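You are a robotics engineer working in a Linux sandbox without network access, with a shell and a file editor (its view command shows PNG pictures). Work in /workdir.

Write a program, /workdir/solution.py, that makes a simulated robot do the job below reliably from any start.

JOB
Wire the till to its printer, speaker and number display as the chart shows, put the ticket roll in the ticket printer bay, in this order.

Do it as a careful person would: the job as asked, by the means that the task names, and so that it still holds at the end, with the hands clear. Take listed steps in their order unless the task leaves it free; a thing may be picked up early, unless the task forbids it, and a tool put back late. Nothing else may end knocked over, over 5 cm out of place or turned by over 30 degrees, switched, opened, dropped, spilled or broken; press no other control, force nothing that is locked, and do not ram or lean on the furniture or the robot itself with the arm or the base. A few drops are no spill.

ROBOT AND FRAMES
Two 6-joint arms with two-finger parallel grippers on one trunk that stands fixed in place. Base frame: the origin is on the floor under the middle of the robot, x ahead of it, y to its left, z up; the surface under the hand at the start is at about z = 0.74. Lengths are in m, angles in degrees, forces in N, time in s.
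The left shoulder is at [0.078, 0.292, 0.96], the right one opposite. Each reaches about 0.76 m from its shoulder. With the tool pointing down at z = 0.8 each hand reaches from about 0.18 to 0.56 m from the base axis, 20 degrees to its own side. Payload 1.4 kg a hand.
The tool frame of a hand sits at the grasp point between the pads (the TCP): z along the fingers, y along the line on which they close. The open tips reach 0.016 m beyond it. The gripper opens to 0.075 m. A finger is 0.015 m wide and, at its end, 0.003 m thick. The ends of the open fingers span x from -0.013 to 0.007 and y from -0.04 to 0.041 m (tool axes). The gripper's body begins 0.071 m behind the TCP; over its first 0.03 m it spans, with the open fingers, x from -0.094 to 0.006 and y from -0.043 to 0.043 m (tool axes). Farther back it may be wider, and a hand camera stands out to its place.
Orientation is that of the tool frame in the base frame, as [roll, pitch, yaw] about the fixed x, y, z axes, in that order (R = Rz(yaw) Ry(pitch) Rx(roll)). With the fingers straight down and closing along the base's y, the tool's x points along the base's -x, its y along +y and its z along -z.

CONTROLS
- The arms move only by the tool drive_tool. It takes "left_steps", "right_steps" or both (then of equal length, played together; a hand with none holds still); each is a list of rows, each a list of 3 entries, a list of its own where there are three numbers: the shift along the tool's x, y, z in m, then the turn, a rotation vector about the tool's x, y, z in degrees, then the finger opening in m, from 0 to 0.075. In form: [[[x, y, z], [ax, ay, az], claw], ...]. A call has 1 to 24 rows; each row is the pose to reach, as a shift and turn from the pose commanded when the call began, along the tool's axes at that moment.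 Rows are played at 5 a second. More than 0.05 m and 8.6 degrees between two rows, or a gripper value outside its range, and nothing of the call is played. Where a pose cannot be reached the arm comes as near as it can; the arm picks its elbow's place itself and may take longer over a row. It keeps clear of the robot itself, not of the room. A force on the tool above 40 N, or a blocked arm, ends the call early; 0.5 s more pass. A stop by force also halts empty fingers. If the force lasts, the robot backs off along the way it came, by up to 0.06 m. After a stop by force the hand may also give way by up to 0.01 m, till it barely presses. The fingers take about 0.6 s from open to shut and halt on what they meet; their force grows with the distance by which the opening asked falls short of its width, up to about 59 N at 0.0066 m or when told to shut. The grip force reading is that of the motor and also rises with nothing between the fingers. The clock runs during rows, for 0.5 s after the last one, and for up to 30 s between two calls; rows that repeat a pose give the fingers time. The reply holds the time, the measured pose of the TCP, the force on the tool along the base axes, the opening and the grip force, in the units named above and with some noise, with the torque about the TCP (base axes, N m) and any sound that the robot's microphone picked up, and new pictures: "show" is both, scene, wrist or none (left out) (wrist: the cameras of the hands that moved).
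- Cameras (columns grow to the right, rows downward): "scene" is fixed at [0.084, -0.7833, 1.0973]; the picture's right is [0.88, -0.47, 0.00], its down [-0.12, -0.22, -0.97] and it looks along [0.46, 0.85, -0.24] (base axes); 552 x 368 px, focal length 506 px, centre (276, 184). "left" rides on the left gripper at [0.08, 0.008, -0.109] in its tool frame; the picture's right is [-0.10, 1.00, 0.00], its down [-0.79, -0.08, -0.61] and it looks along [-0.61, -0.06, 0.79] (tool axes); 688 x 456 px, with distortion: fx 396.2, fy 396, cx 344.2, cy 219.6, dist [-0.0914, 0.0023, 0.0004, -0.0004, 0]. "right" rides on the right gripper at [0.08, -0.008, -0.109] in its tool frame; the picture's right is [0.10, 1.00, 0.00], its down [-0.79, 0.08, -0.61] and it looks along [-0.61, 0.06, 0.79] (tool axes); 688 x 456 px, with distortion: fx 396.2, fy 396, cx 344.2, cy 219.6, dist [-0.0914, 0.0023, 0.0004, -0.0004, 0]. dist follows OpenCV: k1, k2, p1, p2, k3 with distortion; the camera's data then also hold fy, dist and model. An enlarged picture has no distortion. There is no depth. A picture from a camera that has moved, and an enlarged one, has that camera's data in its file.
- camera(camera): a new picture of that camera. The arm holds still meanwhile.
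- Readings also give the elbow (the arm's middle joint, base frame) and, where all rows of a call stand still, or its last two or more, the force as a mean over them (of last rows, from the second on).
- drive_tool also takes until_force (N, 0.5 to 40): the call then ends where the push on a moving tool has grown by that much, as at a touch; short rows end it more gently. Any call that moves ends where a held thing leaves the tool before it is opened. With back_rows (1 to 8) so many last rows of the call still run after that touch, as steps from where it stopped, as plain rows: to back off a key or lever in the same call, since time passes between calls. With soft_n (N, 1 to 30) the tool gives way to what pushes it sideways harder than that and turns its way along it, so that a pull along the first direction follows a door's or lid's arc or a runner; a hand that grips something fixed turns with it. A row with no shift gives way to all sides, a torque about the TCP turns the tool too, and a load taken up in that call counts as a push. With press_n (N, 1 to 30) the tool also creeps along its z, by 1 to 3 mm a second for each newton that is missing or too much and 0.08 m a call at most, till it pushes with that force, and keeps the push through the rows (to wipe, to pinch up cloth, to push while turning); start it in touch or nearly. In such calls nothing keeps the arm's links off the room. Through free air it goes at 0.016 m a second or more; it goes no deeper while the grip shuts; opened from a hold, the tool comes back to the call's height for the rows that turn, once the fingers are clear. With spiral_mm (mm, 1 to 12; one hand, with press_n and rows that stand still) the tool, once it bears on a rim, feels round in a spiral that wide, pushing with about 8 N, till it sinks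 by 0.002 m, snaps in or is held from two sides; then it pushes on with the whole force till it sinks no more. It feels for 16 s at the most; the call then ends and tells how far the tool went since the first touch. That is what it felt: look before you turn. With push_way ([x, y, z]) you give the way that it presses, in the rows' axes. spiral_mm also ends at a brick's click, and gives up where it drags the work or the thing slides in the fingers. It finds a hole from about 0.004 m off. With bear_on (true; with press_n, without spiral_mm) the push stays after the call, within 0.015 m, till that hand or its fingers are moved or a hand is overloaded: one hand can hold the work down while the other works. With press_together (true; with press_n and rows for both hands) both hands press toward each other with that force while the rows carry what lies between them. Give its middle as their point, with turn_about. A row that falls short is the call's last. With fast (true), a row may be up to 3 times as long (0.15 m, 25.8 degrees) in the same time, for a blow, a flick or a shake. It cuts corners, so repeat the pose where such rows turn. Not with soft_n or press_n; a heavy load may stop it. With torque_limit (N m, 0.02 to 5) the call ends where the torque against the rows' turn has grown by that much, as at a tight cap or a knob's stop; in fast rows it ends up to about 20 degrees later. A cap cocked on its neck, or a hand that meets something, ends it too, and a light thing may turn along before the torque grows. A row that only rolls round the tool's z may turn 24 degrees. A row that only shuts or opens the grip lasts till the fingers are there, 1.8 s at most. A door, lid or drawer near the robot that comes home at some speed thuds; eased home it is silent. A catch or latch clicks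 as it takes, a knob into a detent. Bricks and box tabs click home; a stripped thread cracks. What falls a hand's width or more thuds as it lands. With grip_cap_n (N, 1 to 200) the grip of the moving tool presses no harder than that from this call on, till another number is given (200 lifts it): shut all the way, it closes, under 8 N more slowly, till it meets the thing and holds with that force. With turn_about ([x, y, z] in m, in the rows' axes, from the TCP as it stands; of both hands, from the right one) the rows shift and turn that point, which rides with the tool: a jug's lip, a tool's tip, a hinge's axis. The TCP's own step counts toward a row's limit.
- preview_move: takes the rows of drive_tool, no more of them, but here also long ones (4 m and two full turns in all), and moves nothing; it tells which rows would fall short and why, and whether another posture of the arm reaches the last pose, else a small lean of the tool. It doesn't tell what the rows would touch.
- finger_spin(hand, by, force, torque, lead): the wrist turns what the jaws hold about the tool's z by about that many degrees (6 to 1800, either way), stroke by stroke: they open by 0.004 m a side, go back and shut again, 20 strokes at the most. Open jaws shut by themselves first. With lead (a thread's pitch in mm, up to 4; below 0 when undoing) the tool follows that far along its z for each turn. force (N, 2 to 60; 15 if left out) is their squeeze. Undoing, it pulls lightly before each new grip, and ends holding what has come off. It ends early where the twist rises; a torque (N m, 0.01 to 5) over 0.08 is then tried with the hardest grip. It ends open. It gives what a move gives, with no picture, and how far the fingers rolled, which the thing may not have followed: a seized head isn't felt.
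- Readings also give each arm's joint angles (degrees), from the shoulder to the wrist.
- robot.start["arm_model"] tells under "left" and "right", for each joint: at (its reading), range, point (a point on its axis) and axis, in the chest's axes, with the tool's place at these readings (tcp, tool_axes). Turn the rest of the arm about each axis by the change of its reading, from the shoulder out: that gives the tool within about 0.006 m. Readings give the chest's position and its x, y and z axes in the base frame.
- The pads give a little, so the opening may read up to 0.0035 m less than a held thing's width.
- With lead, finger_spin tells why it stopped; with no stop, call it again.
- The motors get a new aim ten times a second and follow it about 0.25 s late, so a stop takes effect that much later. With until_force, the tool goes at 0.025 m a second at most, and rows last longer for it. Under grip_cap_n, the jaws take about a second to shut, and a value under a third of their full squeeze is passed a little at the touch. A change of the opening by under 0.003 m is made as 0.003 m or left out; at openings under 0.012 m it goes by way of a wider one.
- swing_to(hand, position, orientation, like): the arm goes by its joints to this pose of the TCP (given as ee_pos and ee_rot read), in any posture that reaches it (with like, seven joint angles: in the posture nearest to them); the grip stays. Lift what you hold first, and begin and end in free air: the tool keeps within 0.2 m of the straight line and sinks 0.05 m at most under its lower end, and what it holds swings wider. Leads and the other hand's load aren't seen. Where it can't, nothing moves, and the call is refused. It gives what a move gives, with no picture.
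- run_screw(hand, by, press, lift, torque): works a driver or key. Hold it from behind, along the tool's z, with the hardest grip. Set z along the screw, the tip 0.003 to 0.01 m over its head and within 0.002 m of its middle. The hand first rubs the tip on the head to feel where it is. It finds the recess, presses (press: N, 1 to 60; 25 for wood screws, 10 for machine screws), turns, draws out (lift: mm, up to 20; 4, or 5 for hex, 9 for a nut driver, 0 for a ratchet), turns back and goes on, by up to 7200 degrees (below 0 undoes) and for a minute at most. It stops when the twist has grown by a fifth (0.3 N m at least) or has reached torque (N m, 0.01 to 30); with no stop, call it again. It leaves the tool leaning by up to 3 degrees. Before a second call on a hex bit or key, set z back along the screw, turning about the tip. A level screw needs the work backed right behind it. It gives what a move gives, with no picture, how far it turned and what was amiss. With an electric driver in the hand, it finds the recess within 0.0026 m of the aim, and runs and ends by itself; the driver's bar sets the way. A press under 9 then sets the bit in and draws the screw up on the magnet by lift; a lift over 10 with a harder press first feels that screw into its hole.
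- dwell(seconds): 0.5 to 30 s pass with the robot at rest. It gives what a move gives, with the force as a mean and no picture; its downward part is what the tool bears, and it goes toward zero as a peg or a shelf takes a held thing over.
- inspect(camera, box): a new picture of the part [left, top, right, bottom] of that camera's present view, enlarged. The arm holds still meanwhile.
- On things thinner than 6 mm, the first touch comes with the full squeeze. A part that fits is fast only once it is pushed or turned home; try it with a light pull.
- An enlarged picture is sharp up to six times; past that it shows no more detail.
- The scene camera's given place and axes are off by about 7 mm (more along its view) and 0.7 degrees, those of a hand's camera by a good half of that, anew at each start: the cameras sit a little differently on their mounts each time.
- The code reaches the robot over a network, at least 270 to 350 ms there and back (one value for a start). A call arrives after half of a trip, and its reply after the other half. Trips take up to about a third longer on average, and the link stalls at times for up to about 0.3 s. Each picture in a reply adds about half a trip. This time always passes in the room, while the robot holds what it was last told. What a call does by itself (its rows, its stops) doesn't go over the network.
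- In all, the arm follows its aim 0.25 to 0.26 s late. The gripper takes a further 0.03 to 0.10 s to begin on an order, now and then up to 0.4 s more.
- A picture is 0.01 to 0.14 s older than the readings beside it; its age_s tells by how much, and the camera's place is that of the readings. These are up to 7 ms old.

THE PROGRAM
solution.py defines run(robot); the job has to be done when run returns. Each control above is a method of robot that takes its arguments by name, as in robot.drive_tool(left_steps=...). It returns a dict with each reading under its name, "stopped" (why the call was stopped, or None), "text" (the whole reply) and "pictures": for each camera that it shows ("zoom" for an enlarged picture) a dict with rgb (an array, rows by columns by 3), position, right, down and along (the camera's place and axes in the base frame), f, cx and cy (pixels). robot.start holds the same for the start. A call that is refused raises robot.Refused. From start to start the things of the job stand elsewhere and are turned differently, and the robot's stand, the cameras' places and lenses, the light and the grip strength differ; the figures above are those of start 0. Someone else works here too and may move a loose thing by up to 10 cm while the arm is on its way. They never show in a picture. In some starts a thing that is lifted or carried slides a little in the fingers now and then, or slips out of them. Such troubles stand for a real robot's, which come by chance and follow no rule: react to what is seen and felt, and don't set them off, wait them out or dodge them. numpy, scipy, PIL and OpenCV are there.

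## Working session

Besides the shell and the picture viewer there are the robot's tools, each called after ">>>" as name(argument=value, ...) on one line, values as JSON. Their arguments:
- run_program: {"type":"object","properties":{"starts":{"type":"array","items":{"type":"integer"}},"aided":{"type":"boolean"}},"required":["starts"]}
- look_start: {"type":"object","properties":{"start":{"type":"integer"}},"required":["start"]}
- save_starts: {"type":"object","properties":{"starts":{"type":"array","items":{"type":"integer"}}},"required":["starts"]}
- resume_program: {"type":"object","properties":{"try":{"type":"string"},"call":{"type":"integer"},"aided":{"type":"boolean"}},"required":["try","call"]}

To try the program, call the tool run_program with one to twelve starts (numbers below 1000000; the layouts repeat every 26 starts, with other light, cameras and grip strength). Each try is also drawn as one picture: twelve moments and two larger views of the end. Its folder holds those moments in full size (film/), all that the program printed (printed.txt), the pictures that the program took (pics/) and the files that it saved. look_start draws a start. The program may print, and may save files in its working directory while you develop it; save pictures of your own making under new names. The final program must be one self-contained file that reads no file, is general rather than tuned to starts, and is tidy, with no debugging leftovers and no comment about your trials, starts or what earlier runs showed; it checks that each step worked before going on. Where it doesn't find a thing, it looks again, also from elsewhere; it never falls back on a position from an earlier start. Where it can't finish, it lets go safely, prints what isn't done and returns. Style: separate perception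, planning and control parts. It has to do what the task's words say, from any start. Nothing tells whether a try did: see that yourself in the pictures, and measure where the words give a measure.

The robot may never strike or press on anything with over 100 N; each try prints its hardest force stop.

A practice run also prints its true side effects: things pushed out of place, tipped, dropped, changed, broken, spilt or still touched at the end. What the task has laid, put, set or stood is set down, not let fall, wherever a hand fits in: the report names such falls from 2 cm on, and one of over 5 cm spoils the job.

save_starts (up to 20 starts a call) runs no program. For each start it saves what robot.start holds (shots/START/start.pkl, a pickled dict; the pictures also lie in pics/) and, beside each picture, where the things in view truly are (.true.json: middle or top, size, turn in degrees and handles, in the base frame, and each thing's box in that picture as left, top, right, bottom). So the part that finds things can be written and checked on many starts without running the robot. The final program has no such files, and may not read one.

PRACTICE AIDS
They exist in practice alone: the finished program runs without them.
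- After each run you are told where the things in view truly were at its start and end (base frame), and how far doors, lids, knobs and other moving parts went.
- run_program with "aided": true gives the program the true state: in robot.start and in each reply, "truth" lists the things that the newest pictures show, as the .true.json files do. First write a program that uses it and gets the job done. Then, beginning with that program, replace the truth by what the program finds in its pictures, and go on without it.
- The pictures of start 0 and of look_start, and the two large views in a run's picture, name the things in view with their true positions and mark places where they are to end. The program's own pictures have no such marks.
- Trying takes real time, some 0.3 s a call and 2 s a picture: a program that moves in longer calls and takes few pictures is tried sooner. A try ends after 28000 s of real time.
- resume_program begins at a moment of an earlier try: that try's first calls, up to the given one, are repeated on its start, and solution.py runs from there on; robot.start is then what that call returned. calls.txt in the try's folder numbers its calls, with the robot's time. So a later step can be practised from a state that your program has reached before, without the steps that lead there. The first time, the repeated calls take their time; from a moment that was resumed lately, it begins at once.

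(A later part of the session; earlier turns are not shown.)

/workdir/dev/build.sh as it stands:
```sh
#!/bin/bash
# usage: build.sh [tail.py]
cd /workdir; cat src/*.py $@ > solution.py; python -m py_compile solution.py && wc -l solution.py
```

```bash
cd /workdir && cat src/70_planning.py src/80_control.py
```

```text
# ======================================================================================
# Planning
# ======================================================================================

PLUG_OPENING = 0.034
# Heights at which the hand waits over its grip and the roll over its seat, and the step back from the roll.
HOVER, OVER_BAY = 0.04, BAY_DEPTH + 0.012
BACK_OFF = np.array([0, 0, -0.05, 0, 0, 0])


@lru_cache(maxsize=None)
def hand_points(opening):
    """Points on the outside of the fingers, the gripper, the wrist and the camera, in the tool frame."""
    corners = np.array(FINGER_PROFILE)
    profile = np.vstack([np.linspace(a, b, 4, endpoint=False) for a, b in zip(corners, corners[1:])])
    thickness = np.interp(profile[:, 1], (-0.05, 0.016), (0.03, 0.003))
    fingers = [np.c_[profile[:, 0], side * (opening / 2 + outer * thickness), profile[:, 1]]
               for side in (-1, 1) for outer in (0, 1)]
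    blocks = [np.array(list(itertools.product(*[np.linspace(*box[i:i + 2], 4) for i in (0, 2, 4)])))
              for box in HAND_BLOCKS]
    return np.vstack(fingers + blocks)


def plug_grip(tilt):
    """The hand in the frame of a plug that it holds by the back of the body, the fingertips low on its sides."""
    axes = tool_axes(0, tilt)
    tip = finger_end(1, 0)[:4] @ axes.T
    nose = np.interp(tilt, (0, 45 * DEG), (10 * MM, 15.5 * MM))
    return frame(axes, (-nose - tip[:, 0].max(), 0, -3.3 * MM - tip[:, 2].min()))


def lead_grip(tilt):
    """The hand in a frame on a lying cable, with the fingertips on the table."""
    axes = tool_axes(0, tilt)
    tip = finger_end(1, 0)[:4] @ axes.T
    return frame(axes, (-tip[:, 0].mean(), 0, -2.5 * MM - tip[:, 2].min()))


def side_grip(tilt):
    """The hand in the frame of the roll, which it holds by the flat sides, just short of the core."""
    return frame(tool_axes(0, tilt)) @ frame(None, (-1 * MM, 0, -21 * MM))


def girth_grip(tilt):
    """The hand in the frame of the roll, which it holds across its girth."""
    return frame(tool_axes(np.pi / 2, tilt), (0, -0.01 * np.sin(tilt), 0)) @ frame(None, (4 * MM, 0, -3 * MM))


def from_both_ends(kind, middle=np.zeros(3)):
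    """Grips of a kind at several tilts, then the same turned round about a point."""
    grips = [kind(tilt * DEG) for tilt in (15, 0, 30, -15, 45)]
    return grips + [frame(turn(UP * np.pi), 2 * middle) @ grip for grip in grips]


def best_first(choices):
    """The things of (cost, thing) pairs, the cheapest first."""
    return [thing for _, thing in sorted(choices, key=lambda choice: choice[0])]


def between(start, end, stride=0.04, swing=7.5 * DEG):
    """Poses in even steps from start (left out) to end."""
    step = gap(start, end)
    count = int(max(np.linalg.norm(step[:3]) / stride, np.linalg.norm(step[3:]) / swing)) + 1
    return [nudged(start, step * k / count) for k in range(1, count + 1)]


def through(start, corners, stride=0.04, swing=7.5 * DEG):
    return [pose for a, b in zip([start, *corners], corners) for pose in between(a, b, stride, swing)]


@dataclass
class Bench:
    """What both hands know of the table: the filled ports, points on the leads, the roll and its holder."""
    filled: set = field(default_factory=set)
    clutter: dict = field(default_factory=dict)
    roll: np.ndarray = None
    holder: np.ndarray = None

    def lead_points(self, but=None):
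        return np.vstack([np.full((1, 3), 9.0), *(points for lead, points in self.clutter.items() if lead != but)])


class Planner:
    """Judges poses and finds ways for one hand."""

    def __init__(self, bearings, bench):
        self.bearings, self.kinematics, self.bench = bearings, bearings.kinematics, bench

    def room(self, points):
        """Distance of the points from the devices and from the other things that stand about."""
        things = [(self.bearings.socket(port), port.lead.box) for port in self.bench.filled]
        if self.bench.roll is not None:
            things.append((self.bench.roll, ROLL_BOX))
        others = [box_distance(carry(inverse(pose), points), box).min() for pose, box in things]
        return min([self.bearings.clearance(points).min(), *others])

    def hand_room(self, pose, opening):
        return self.room(carry(pose, hand_points(round(opening, 3))))

    def joints(self, pose, near=None):
        """The joint readings that bring the hand truly to the pose, or None."""
        errors = self.bearings.joint_errors()
        near = self.bearings.joints if near is None else near
        joints = self.kinematics.solve(inverse(self.bearings.slip) @ pose, near + errors)
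        if joints is None or self.kinematics.room(joints - errors) < 0.5 * DEG:
            return None
        return joints - errors

    def azimuth(self, point):
        """The heading from the shoulder to a point."""
        return np.arctan2(*(point[:2] - self.kinematics.points[0, :2])[::-1])

    def reaches(self, pose):
        """Whether the arm gets to the pose with some room left in each joint."""
        seed = np.r_[self.azimuth(pose[:3, 3]) * self.kinematics.axes[0, 2], np.radians([30, 100, 20, 90, 0])]
        joints = self.joints(pose, seed)
        return joints is not None and self.kinematics.room(joints) > 3 * DEG and joints[2] > 25 * DEG

    def path(self, poses):
        """The joint readings as the arm goes through the poses, or None if it cannot."""
        path = [self.bearings.joints]
        for pose in poses:
            path.append(self.joints(pose, path[-1]))
            if path[-1] is None or np.abs(path[-1] - path[-2]).max() > 40 * DEG:
                return None
        return path[1:]

    def routes(self, goal, outside):
        """Corner poses of free ways to the goal for a hand with these outside points, the shortest first."""
        start = self.bearings.tool()

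        def margins(pose):
            points = carry(pose, outside)
            return np.array([self.room(points), points[:, 2].min() - TABLE_Z])

        if margins(goal)[0] <= 0:
            return
        needed = np.minimum(0.02, np.minimum(margins(start), margins(goal)) - 2 * MM)
        back, low = -self.bearings.device("till")[:3, 0], min(start[2, 3], goal[2, 3])
        detours = itertools.product((0.0, 0.03, 0.06, 0.1, 0.16, 0.22), (0.0, 0.03, 0.07, -0.05, -0.1))
        for lift, retreat in sorted(detours, key=np.linalg.norm):
            vias = [shifted(end, back * retreat + UP * max(low + lift - end[2, 3], 0)) for end in (start, goal)]
            corners = [via for via, end in zip(vias, (start, goal)) if not np.allclose(via, end)] + [goal]
            if all((margins(pose) > needed).all() for pose in through(start, corners, 0.015)) \
                    and self.path(through(start, corners)):
                yield corners

    def views(self, target, distance, headings=()):
        """Poses that show a point in the part of the picture that the fingers leave free."""
        row = heading_of(self.bearings.device("till"))
        for tilt, heading in itertools.product((10, -8, 25, -22, 38), (*headings, row, self.azimuth(target))):
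            axes = tool_axes(heading, tilt * DEG)
            pose = frame(axes, target - axes @ (CAMERA_AT + distance * FREE_SIGHT))
            if self.hand_room(pose, OPEN) > 0.02 and self.reaches(pose) \
                    and not self.bearings.hides(carry(pose, CAMERA_AT), target):
                yield pose

    def face_views(self, port, back, height, tilt, side=0.0):
        """Poses that show a socket's label between the open fingers."""
        foot = self.bearings.socket(port) @ frame(None, (0, side, 0))
        foot[2, 3] = TABLE_Z
        for more, swing, nearer in itertools.product((0, 18 * DEG), (0, 25, -25, 45, -45), (0, 0.03)):
            pose = foot @ frame(turn(UP * swing * DEG)) @ frame(tool_axes(0, tilt + more), (nearer - back, 0, height))
            if self.hand_room(pose, OPEN) > 0.012 and self.reaches(pose):
                yield pose

    def plugging_tilts(self, port):
        """The tilts with which the hand can bring a plug right home in the port, the handiest first."""
        socket = self.bearings.socket(port)
        for tilt in np.array([44, 40, 36, 48, 52]) * DEG:
            home = socket @ plug_grip(tilt)
            if self.hand_room(home, port.lead.width) > 8 * MM and self.reaches(home) \
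                    and self.reaches(shifted(home, -0.035 * socket[:3, 0])):
                yield tilt

    def can_grasp(self, pose):
        return (self.hand_room(pose, PLUG_OPENING) > 8 * MM and self.reaches(pose)
                and self.reaches(shifted(pose, HOVER * UP)))

    def can_take_roll(self, pose):
        return (carry(pose, hand_points(OPEN))[:, 2].min() > TABLE_Z + 6 * MM and self.hand_room(pose, OPEN) > 4 * MM
                and self.reaches(pose) and self.reaches(nudged(pose, BACK_OFF)))

    def roll_grips(self, roll, kind):
        """Grips of a kind on the roll, those with room to spare and an easy posture first."""
        grips = []
        for half_turn, tilt in itertools.product((0, np.pi), np.array([20, 5, 35, -10, 50, 55, 60, -25]) * DEG):
            grip = frame(turn(UP * half_turn)) @ kind(tilt)
            pose = roll @ grip
            if self.can_take_roll(pose):
                skew = wrapped(np.arctan2(-pose[0, 1], pose[1, 1]) - self.azimuth(roll[:3, 3]))
                grips.append((abs(skew) + abs(tilt - 20 * DEG) - 100 * min(self.hand_room(pose, OPEN), 0.015), grip))
        return best_first(grips)

    def roll_spots(self):
        """Poses in which to stand the roll on a free part of the table, the freest first."""
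        printer, spots = self.bearings.device("printer"), []
        for back, side in itertools.product((0.1, 0.15, 0.2), (0.06, 0.11, 0.16, 0.21)):
            place = carry(printer, (-back, side, ROLL_RADIUS))
            free = min(np.linalg.norm((self.bench.lead_points() - place)[:, :2], axis=1).min(),
                       np.linalg.norm(self.bench.holder[:3, 3] - place) - 0.04)
            reach = np.linalg.norm((place - self.kinematics.points[0])[:2])
            for skew in np.array([0, 40, -40, 65, -65, 90, -90, 180, 140, -140, 115, -115]) * DEG:
                spot = level_frame(*place[:2], self.azimuth(place) + skew, place[2])
                spots.append((abs(np.sin(skew)) + 15 * abs(reach - 0.4) - 100 * min(free, 0.055), spot))
        return best_first(spots)

    def loading_tilts(self):
        """The tilts with which the hand can lower the roll into the bay."""
        for tilt in np.array([25, 35, 45, 55, 62]) * DEG:
            pose = self.bearings.seat() @ side_grip(tilt)
            if self.reaches(pose) and self.reaches(shifted(pose, (OVER_BAY + 0.005) * UP)):
                yield tilt

    def staging_spots(self, port, tail):
        """Poses in which to lay a plug before its port, with so much cable running straight back from it.

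        Those straight ahead and clear of the other leads come first. None draws the cable taut.
        """
        lead, socket = port.lead, self.bearings.socket(port)
        socket[2, 3] = TABLE_Z + lead.height / 2
        anchors = [carry(self.bearings.socket(other), (-lead.length - 0.02, 0, 0))
                   for other in self.bench.filled if other.lead == lead]
        others, box, spots = self.bench.lead_points(but=lead), (lead.box[0] - 0.03, *lead.box[1:]), []
        for back, side, swing in itertools.product((0.07, 0.1, 0.13, 0.17), (0, 0.03, -0.03, 0.06, -0.06),
                                                   (0, 30, -30, 70, -70)):
            spot = socket @ frame(turn(UP * swing * DEG), (-back, side, 0))
            spans = [np.linalg.norm(carry(spot, (-lead.length - tail, 0, 0)) - anchor) for anchor in anchors]
            if sum(spans) + tail + 0.035 < lead.cable:
                free = box_distance(carry(inverse(spot), others), box).min()
                spots.append((back + abs(side) + abs(swing) / 200 - 12 * min(free, 0.02), spot))
        return best_first(spots)

    def cable_holds(self, lead, course):
        """The places of a cable's course that lie clear of the other leads, the best to draw it by first."""
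        others = self.bench.lead_points(but=lead)
        holds = [(np.linalg.norm(others - place[:3, 3], axis=1).min(), distance, place) for distance, place in course]
        return best_first((distance - 4 * min(free, 0.03), (distance, place)) for free, distance, place in holds
                          if free > 0.016)

    def parkings(self):
        """Poses high up beside the shoulder, out of the other arm's way."""
        shoulder = self.kinematics.points[0]
        for height, swing, reach in itertools.product((0.25, 0.21), (25, 45, 10), (0.28, 0.34)):
            heading = np.sign(shoulder[1]) * swing * DEG
            pose = frame(tool_axes(heading, 15 * DEG), carry(level_frame(*shoulder[:2], heading), (reach, 0, height)))
            if self.reaches(pose):
                yield pose


# ======================================================================================
# Control: one arm
# ======================================================================================

class Trouble(Exception):
    """A step did not work."""


class Hopeless(Trouble):
    """A step is not worth trying again with the same hand."""


class Stalled(Trouble):
    """The arm has come to rest short of its command."""


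# N m for each radian by which a joint trails its command.
STIFFNESS = np.array([300.0, 300.0, 300.0, 13.0, 13.0, 13.0])


class Arm:
    """Moves one hand, in true poses, and looks through its camera."""

    def __init__(self, robot, hand, row, bench):
        self.robot, self.hand = robot, hand
        self.kinematics = Kinematics(robot.start, hand)
        self.bearings = Bearings(self.kinematics, row)
        self.planner = Planner(self.bearings, bench)
        self.opening, self.cargo, self.reply, self.sounds = OPEN, np.zeros((0, 3)), None, ""
        self.note(robot.start)
        self.aim, self.moves_since_stop = self.bearings.read, np.inf
        self.lens = self.take_in(robot.start["pictures"][hand])
        self.lens_on_tool = inverse(self.bearings.read) @ self.lens.read_pose

    def call(self, control, **arguments):
        try:
            return getattr(self.robot, control)(**arguments)
        except self.robot.Refused as refusal:
            raise Trouble(f"the robot refused: {refusal}") from refusal

    def note(self, reply):
        self.reply = reply
        axes = Rotation.from_euler("xyz", self.reading("ee_rot"), degrees=True).as_matrix()
        joints = np.radians(self.reading("joint angles"))[self.kinematics.moving]
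        self.bearings.note_reading(frame(axes, self.reading("ee_pos")), joints)

    def reading(self, name):
        return self.reply[f"{self.hand}_{name}"]

    @property
    def pose(self):
        return self.bearings.tool()

    def rows(self, aims):
        steps = [gap(self.aim, aim) for aim in aims]
        return {f"{self.hand}_steps": [[s[:3].tolist(), np.degrees(s[3:]).tolist(), self.opening] for s in steps]}

    def aim_for(self, joints):
        return self.bearings.slip @ self.kinematics.chain(joints)[0]

    def lag(self):
        """How far each joint trails its command."""
        joints = self.kinematics.solve(inverse(self.bearings.slip) @ self.aim, self.bearings.joints)
        return np.zeros(6) if joints is None else joints - self.bearings.joints

    def strained(self):
        """Whether the hand is farther from its command than friction accounts for."""
        return apart(self.bearings.read, self.aim, 0.2) > 8 * MM

    def play(self, aims, **options):
        """Commands these poses, as they would read, one a row."""
        aims, self.sounds = through(self.aim, aims, 0.048, 8.3 * DEG), ""
        for first in range(0, len(aims), 24):
            part = aims[first:first + 24]
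            self.note(self.call("drive_tool", **self.rows(part), **options))
            self.aim = part[-1]
            self.sounds += " ".join(line for line in self.reply["text"].splitlines() if line.startswith("heard"))
            hitch = self.reply["stopped"] or ("it fell short" if "out of reach" in self.reply["text"] else None)
            if hitch:
                self.note(self.call("dwell", seconds=1.0))
                self.aim, self.moves_since_stop = self.bearings.read, 0
                kind = Stalled if "blocked" in hitch or not self.reply["stopped"] else Trouble
                raise kind(f"the {self.hand} arm did not get there: {hitch}")

    def follow(self, corners, stride=0.04):
        """Goes through the poses in straight lines.

        A stop leaves the robot's own command known only roughly; it is averaged from where the next moves end.
        """
        path = self.planner.path(through(self.pose, corners, stride))
        if path is None:
            raise Trouble(f"the {self.hand} arm cannot reach")
        lag = 0.0 if self.strained() else 0.5 * self.lag()
        self.play([self.aim_for(joints + lag) for joints in path + path[-1:]])
        self.moves_since_stop += 1
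        self.aim = nudged(self.aim, gap(self.aim, self.bearings.read) / self.moves_since_stop)

    def ease_down(self, pose):
        """Goes down to a pose at the table, so slowly at the last that a touch stays gentle."""
        self.follow([shifted(pose, height * MM * UP) for height in (8, 6, 4, 2, 0)], 0.012)

    def way_to(self, goal, then=()):
        """Corner poses of a free way to the goal from which the arm can go on through further poses; or None."""
        outside = np.vstack([hand_points(round(self.reading("width"), 3)), self.cargo])
        for corners in itertools.islice(self.planner.routes(goal, outside), 3):
            path = self.planner.path(through(self.pose, [*corners, *then]))
            if path is None:
                continue
            picked = np.unique(np.linspace(0, len(path) - 1, 16).round().astype(int))
            verdict = self.call("preview_move", **self.rows([self.aim_for(path[i]) for i in picked]))["text"]
            if "fall short" not in verdict:
                return corners
            if "no clear posture" in verdict:
                break
        return None

    def go(self, goal, stride=0.04):
        corners = self.way_to(goal)
        if corners is None:
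            raise Trouble(f"no free way for the {self.hand} hand")
        self.follow(corners, stride)

    def go_to_any(self, goals):
        """Goes to the first of the poses that has a free way. Tells whether there was one."""
        corners = next(filter(None, map(self.way_to, itertools.islice(goals, 8))), None)
        if corners:
            self.follow(corners)
        return bool(corners)

    def press(self, pose, point, force):
        """Goes to the pose, bearing with a force (base axes) at a point of the hand.

        The joints are springs, so each is commanded beyond its place by as much as its share of the
        force bends it. The hand then keeps its place and its tilt while it pushes.
        """
        joints = self.planner.joints(pose)
        if joints is None:
            raise Trouble(f"the {self.hand} arm cannot reach")
        force = force @ pose[:3, :3]
        bent = joints + np.r_[force, np.cross(point, force)] @ self.kinematics.motion(joints)[1] / STIFFNESS
        ramp = np.linspace(self.bearings.joints + self.lag(), bent, 5)[1:]
        with suppress(Stalled):
            self.play([self.aim_for(each) for each in (*ramp, bent)])

    def park(self):
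        goals = list(self.planner.parkings())
        if all(apart(goal, self.pose) > 0.04 for goal in goals) and not self.go_to_any(goals):
            raise Trouble(f"the {self.hand} hand has no way to its resting place")

    def set_fingers(self, opening):
        if opening != self.opening:
            self.opening = opening
            with suppress(Stalled):
                self.play([self.aim] * 3)

    def look(self):
        """A picture from the hand's camera, taken again if the hand had not yet come to rest."""
        for _ in range(3):
            before = self.bearings.read
            self.play([self.aim], show="wrist")
            if apart(before, self.bearings.read) < 1.5 * MM:
                break
        return self.take_in(self.reply["pictures"][self.hand])

    def look_closely(self, point, times=3.0):
        """An enlarged picture round a point."""
        half = self.lens.size / times / 2
        pixel = self.lens.pixels(point, self.bearings.mounted(self.lens_on_tool))
        middle = np.clip(pixel, half, self.lens.size - half)
        box = np.round(np.r_[middle - half, middle + half]).astype(int).tolist()
        return self.take_in(self.call("inspect", camera=self.hand, box=box)["pictures"]["zoom"])

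    def look_at(self, target, distance, headings=()):
        """A picture of a place on the table, or None if the hand cannot get a view of it."""
        if not self.go_to_any(self.planner.views(target, distance, headings)):
            return None
        self.set_fingers(OPEN)
        return self.look()

    def makes_out(self, port, *station):
        """Whether the hand gets to such a view of a port and sees the marks of its device there."""
        return self.go_to_any(self.planner.face_views(port, *station)) \
            and sum(mark[0] == port.device for mark in self.look().marks) >= 5

    def study(self, port):
        """Measures where a port's device stands, from close by."""
        device, bearings = port.device, self.bearings
        self.set_fingers(OPEN)
        for side in (0, 0, 0.04, -0.04, 0.09, -0.09):
            known = device in bearings.studied or self.makes_out(port, 0.14, 0.1, 10 * DEG, side)
            if (known or device in bearings.found) and self.makes_out(port, 0.1, 0.07, 35 * DEG, side / 4):
                bearings.studied.add(device)
                return self.find_fingertips()
            bearings.forget(device)
        raise Trouble(f"the {self.hand} hand cannot make out the {device}")

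    def find_fingertips(self):
        """Makes sure that the camera has seen both fingertips, by holding them before the light till."""
        for height, lead in itertools.product((0.09, 0.1), LEADS):
            if len(self.bearings.tips_seen) < 2 \
                    and self.go_to_any(self.planner.face_views(Port("till", lead), 0.09, height, 35 * DEG)):
                self.look()

    def survey(self, lead, target, distance, headings=()):
        """The loose ends of a lead that show in a view of a place. Also notes where all the leads lie."""
        picture, bench = self.look_at(target, distance, headings), self.planner.bench
        if picture is None:
            return []
        bench.clutter = {each: lead_points(picture, each) for each in LEADS}
        return loose_ends(picture, lead, self.bearings, bench.filled)

    def take_in(self, data):
        picture = Picture(data)
        picture.marks = self.bearings.observe(picture, self.reading("width"))
        return picture
```

```bash
cd /workdir && cat dev/mkres.sh dev/logger.py dev/dbg.sh; head -3 runs/042_start1028/calls.txt | cut -c1-300; wc -l runs/042_start1028/calls.txt; sed -n '350,400p' runs/042_start1028/calls.txt | cut -c1-220
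```

```text
#!/bin/bash
# mkres.sh run call : builds solution.py that resumes the job from that call of the run (filled ports read from printed.txt)
cd /workdir
python - "$1" "$2" <<'P'
import sys,re,pickle,base64,zlib,cv2,numpy as np
run,call=sys.argv[1],int(sys.argv[2])
log=pickle.load(open(f'runs/{run}/log.pkl','rb'))
S=log[0];S={k:v for k,v in S.items() if k!='truth'}
S['pictures']={c:dict(d,rgb=cv2.imencode('.jpg',d['rgb'],[1,95])[1].tobytes()) for c,d in S['pictures'].items()}
def plain(o):
    if isinstance(o,dict): return {k:plain(v) for k,v in o.items()}
    if isinstance(o,np.ndarray): return o.tolist()
    return o
done=[(m[2],m[3]) for m in re.finditer(r'\[(\d+)\] Plugged the (\w+) lead into the (\w+)',open(f'runs/{run}/printed.txt').read()) if int(m[1])<=call]
open('dev/xres.py','w').write(f'''
import base64,zlib
_S=pickle.loads(zlib.decompress(base64.b64decode({base64.b64encode(zlib.compress(pickle.dumps(plain(S))))!r})))
for d in _S['pictures'].values(): d['rgb']=cv2.imdecode(np.frombuffer(d['rgb'],np.uint8),1)
@hook(Job,'__init__')
def _(f,s,robot):
    now=robot.start;robot.start=_S;f(s,robot);robot.log[0]=_S
    r=robot.dwell(seconds=0.5)
    for a in s.arms:
        a.note(r);a.aim=a.bearings.read;a.moves_since_stop=0;a.opening=a.reading('width')
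    s.bench.filled|={{Port(d,l) for c,d in {done!r} for l in LEADS if l.colour==c}}
''')
print(done)
P
dev/build.sh dev/logger.py dev/xres.py $3

import pickle,os,time,traceback
np.set_printoptions(suppress=True,linewidth=200,precision=1)
U=np.array([MM]*3+[DEG]*3)
_dbg=open('debug.txt','w');_R=[None];_print=print
def dbg(*a):
    _print(f'[{len(_R[0].log)-1 if _R[0] else 0}]',*a,file=_dbg,flush=True)
def print(*a):
    _print(f'[{len(_R[0].log)-1}]',*a);dbg('>>>',*a)
class Logged:
    def __init__(s,robot):
        s.robot=robot;s.start=robot.start;s.Refused=robot.Refused;s.log=[robot.start];_R[0]=s;s.truth=robot.start.get('truth')
    def __getattr__(s,name):
        f=getattr(s.robot,name)
        def call(**kw):
            t0=time.time();r=f(**kw);q=dict(r);q['call']=(name,kw);q['wall']=time.time()-t0
            q['pictures']={c:dict(d,rgb=cv2.imencode('.jpg',d['rgb'],[1,97,cv2.IMWRITE_JPEG_SAMPLING_FACTOR,cv2.IMWRITE_JPEG_SAMPLING_FACTOR_444])[1]) for c,d in (r.get('pictures') or {}).items()}
            s.log.append(q)
            if r.get('pictures'): s.truth=r.get('truth')
            t=[l for l in r['text'].split('\n') if l.startswith('heard')]
            if t or r.get('stopped'): dbg('   !',t,r.get('stopped'))
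            return r
        return call
    def save(s): pickle.dump(s.log,open('log.pkl','wb'))
def bgr(P): return np.ascontiguousarray(P.rgb[...,::-1].astype(np.uint8))
def dots(im,px,col=(0,255,255),r=1):
    for p in px:
        if np.abs(p).max()<5000: cv2.circle(im,(int(round(p[0]*16)),int(round(p[1]*16))),int(r*16),col,-1,cv2.LINE_AA,4)
def draw_plug(im,P,lead,pose,col=(0,255,255),r=1):
    pts,_=plug_outline(lead,carry(inverse(pose),P.pose[:3,3]))
    dots(im,P.pixels(carry(pose,pts)),col,r)
    dots(im,P.pixels(carry(pose,[[lead.tip,0,0]])),(255,0,255),2*r)
_last=[None,None]
def snap(P,lead=None,poses=(),pts=None,r=1):
    if _last[0] is not P: _last[:]=[P,bgr(P)];P.no=len(_R[0].log)-1
    im=_last[1]
    dots(im,[m[2] for m in getattr(P,'marks',[])],(0,255,0),1.5)
    for pose in poses: draw_plug(im,P,lead,pose,r=r)
    if pts is not None: dots(im,P.pixels(pts),r=r)
    cv2.imwrite(f'v{P.no:04d}.jpg',im,[1,88])
def hook(owner,name):
    def deco(g):
        d=globals() if owner is None else None
        f=d[name] if d else getattr(owner,name)
        def w(*a,**k): return g(f,*a,**k)
        if d: d[name]=w
        else: setattr(owner,name,w)
    return deco
def xyh(p): return '(%.0f,%.0f,%.1f,h%.0f)'%(*p[:3,3]*1000,heading_of(p)/DEG)
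def true_plug(lead,near):
    T=[t for t in (_R[0].truth or []) if t['name']==lead.colour+' plug']
    if not T: return ''
    t=min(T,key=lambda t:np.linalg.norm(t['centre']-near));return f"true {t['centre']} {t['yaw']} {t['tilt']}"
@hook(Arm,'take_in')
def _(f,s,data):
    t=time.process_time();P=f(s,data);snap(P)
    dbg(f'  pic {s.hand[0]}',{d:sum(m[0]==d for m in P.marks) for d in DEVICES if any(m[0]==d for m in P.marks)},'%.1fs'%(time.process_time()-t));return P
@hook(None,'loose_ends')
def _(f,P,lead,B,filled):
    r=f(P,lead,B,filled);snap(P,lead,[e.plug for e in r if e.plug is not None],pts=np.array([e.middle for e in r]+[p[:3,3] for e in r for d,p in e.course]+[[9,9,0]]),r=0.9)
    dbg('  lying',lead.colour,[(xyh(e.plug) if e.plug is not None else 'VAGUE %.0f,%.0f'%tuple(e.middle[:2]*1000),len(e.course)) for e in r]);return r
@hook(None,'fit_plug')
def _(f,P,lead,pose,spread,*a,**k):
    r=f(P,lead,pose,spread,*a,**k)
    P.share=r[1];P.best=max(getattr(P,'best',0),r[1]);return r
@hook(None,'plug_near')
def _(f,P,lead,pose):
    r=f(P,lead,pose);snap(P,lead,[pose if r is None else r])
    dbg('  near',None if r is None else (xyh(r),gap(pose,r)/U),'%.2f'%P.best,true_plug(lead,pose[:3,3]));return r
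@hook(None,'held_plug')
def _(f,P,lead,tool,held,w):
    P.args=(lead.colour,P.pose,tool,held,w);_R[0].log[-1]['held_args']=P.args
    r=f(P,lead,tool,held,w);snap(P,lead,[tool@(held if r is None else r)])
    dbg('  held',None if r is None else gap(held,r)/U,'%.2f'%P.share);return r
@hook(Bearings,'glimpse')
def _(f,s,P,*a):
    r=f(s,P,*a);snap(P)
    if not r: dbg('  glimpse failed')
    return r
@hook(Plugging,'sight')
def _(f,s,wide):
    f(s,wide);dbg(' SIGHT',gap(s.socket,s.arm.pose@s.held@frame(None,s.lead.point))/U,true_plug(s.lead,s.arm.pose[:3,3]))
@hook(Plugging,'push')
def _(f,s,depth,force,aside=(0,0),**k):
    try: return f(s,depth,force,aside,**k)
    finally: dbg(' PUSH %.0f %.0fN'%(depth/MM,force),np.array(aside)/MM,1,'->',gap(s.socket,s.arm.pose@s.held@frame(None,s.lead.point))/U,'f',np.array(s.arm.reply.get(s.arm.hand+'_mean force',s.arm.reading('force'))))
@hook(Plugging,'pick')
def _(f,s,plug,grip):
    dbg('PICK',s.arm.hand,s.port,xyh(plug),'tilt %.0f'%(np.arcsin(grip[0,2])/DEG))
    try: return f(s,plug,grip)
    finally:
        if s.held is not None: dbg(' picked w',s.arm.reading('width'),gap(inverse(grip),s.held)/U)
@hook(Plugging,'relay')
def _(f,s,plug):
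    dbg('RELAY');return f(s,plug)
@hook(Plugging,'lay_down')
def _(f,s,spot):
    dbg(' LAY',xyh(spot));return f(s,spot)
@hook(Plugging,'take_cable')
def _(f,s,place,grip):
    dbg('TUG at',xyh(place),xyh(place@grip),'tilt %.0f'%(np.arccos(-grip[2,2])/DEG));r=f(s,place,grip);dbg('  cable',gap(place,r)/U);return r
@hook(Plugging,'grasp')
def _(f,s,plug):
    f(s,plug);dbg(' grasp w',s.arm.reading('width'),'f',s.arm.reading('force'))
@hook(None,'stands_out')
def _(f,P,lead,socket):
    r=f(P,lead,socket);q,sh=max(P.fits[-3:],key=lambda t:t[1]);snap(P,lead,[q],r=.6)
    dbg('  SEATED',lead.colour,'%.2f'%sh,gap(socket,q)[:3]/MM,r if r in (None,np.inf) else 'out %.1f'%(r/MM));return r
@hook(Plugging,'push_again')
def _(f,s,out):
    dbg('RESEAT',s.port,out);return f(s,out)
@hook(Arm,'study')
def _(f,s,port):
    dbg('STUDY',s.hand,port);f(s,port);B=s.bearings
    dbg(' device',xyh(B.device(port.device)),'off',B.state[B.part['offset']]/DEG,'mount',B.state[B.part['mount']]/U)
def true_roll():
    return [(t['centre'],t['yaw'],t['tilt']) for t in (_R[0].truth or []) if t['name']=='ticket roll']
def lean(r): return 'lean %.0f'%(np.arcsin(np.clip(r[2,1],-1,1))/DEG)
for _n in ('roll_on_table','roll_on_printer'):
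  @hook(None,_n)
  def _(f,P,B,_n=_n):
    P.fits=[];r=f(P,B)
    if r is not None: snap(P,pts=carry(r,roll_outline(P,r)[0]))
    dbg(' ',_n,None if r is None else (xyh(r),lean(r),gap(B.seat(),r)[:3]/MM),np.array([t[1]*100 for t in P.fits]).round(),true_roll());return r
@hook(None,'fit_outline')
def _(f,P,*a,**k):
    r=f(P,*a,**k);P.fits=getattr(P,'fits',[])+[r];return r
@hook(Loading,'see')
def _(f,s,P,pose,*a,**k):
    r=f(s,P,pose,*a,**k);q,sh=max(P.fits[-2:],key=lambda t:t[1]);snap(P,pts=carry(q,roll_outline(P,q)[0]))
    dbg('  roll near',xyh(q),gap(pose,q)/U,np.array([t[1]*100 for t in P.fits[-2:]]),true_roll());return r
@hook(None,'held_roll')
def _(f,P,B,w,m):
    m0=m.copy();P.fits=[];r=f(P,B,w,m);q,sh=max(P.fits,key=lambda t:t[1]);snap(P,pts=carry(q,roll_outline(P,q)[0]))
    dbg('  held roll',None if r is None else (r-m0)/MM,len(P.fits),'%.2f'%sh,xyh(q),true_roll());return r
@hook(Bearings,'read_bay')
def _(f,s,P):
    a=inverse(s.tool())@s.seat();r=f(s,P);snap(P);dbg('  bay',r,gap(a,inverse(s.tool())@s.seat())/U);return r
@hook(Loading,'pick')
def _(f,s,roll,grip):
    dbg('ROLL PICK',xyh(roll),lean(roll),'girth' if abs(grip[1,1])<.7 else 'side','tilt %.0f'%(np.arccos(-grip[2,2])/DEG));return f(s,roll,grip)
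@hook(Loading,'place')
def _(f,s):
    r=f(s);dbg('  roll at',r/MM,'held',s.held[:3,3]/MM,'w',s.arm.reading('width'),'f',s.arm.reading('force'),'tilt %.0f'%(np.arccos(-s.arm.pose[2,2])/DEG));return r
@hook(None,'run')
def _(f,robot):
    robot=Logged(robot);t=time.time()
    try: f(robot)
    except Exception: dbg(traceback.format_exc());raise
    finally: robot.save();print('real time %.0f cpu %.0f'%(time.time()-t,time.process_time()))
#!/bin/bash
# dbg.sh run from to
awk -v a=$2 -v b=$3 -F'[][]' '$2>=a && $2<=b' /workdir/runs/$1/debug.txt | grep -v "  pic " | cut -c1-${4:-170}
1 3.0 s preview_move
2 6.0 s drive_tool
3 6.5 s preview_move
524 runs/042_start1028/calls.txt
350 472.4 s drive_tool
351 473.4 s drive_tool
352 474.4 s preview_move
353 476.0 s drive_tool
354 477.0 s drive_tool
355 477.9 s preview_move
356 479.7 s drive_tool
357 480.7 s drive_tool
358 481.6 s preview_move
359 483.3 s drive_tool
360 484.2 s drive_tool
361 485.2 s preview_move
362 489.6 s drive_tool
363 490.6 s drive_tool
364 492.0 s preview_move
365 493.6 s drive_tool
366 494.6 s drive_tool
367 495.9 s preview_move
368 497.5 s drive_tool
369 498.5 s drive_tool
370 502.3 s preview_move
371 506.3 s drive_tool
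372 507.3 s drive_tool
373 508.3 s preview_move
374 510.7 s drive_tool
375 511.7 s drive_tool
376 512.7 s preview_move
377 514.3 s drive_tool
378 515.3 s drive_tool
379 517.5 s drive_tool
380 518.0 s preview_move
381 519.2 s drive_tool
382 520.2 s drive_tool
383 522.6 s preview_move
384 525.0 s drive_tool
385 526.0 s drive_tool
386 527.0 s preview_move
387 529.2 s drive_tool
388 530.2 s drive_tool
389 531.1 s preview_move
390 532.7 s drive_tool
391 533.7 s drive_tool
392 534.7 s preview_move
393 536.9 s drive_tool
394 537.9 s drive_tool
395 538.8 s preview_move
396 540.4 s drive_tool
397 541.4 s drive_tool
398 542.4 s preview_move
399 545.0 s drive_tool
400 546.0 s drive_tool
```

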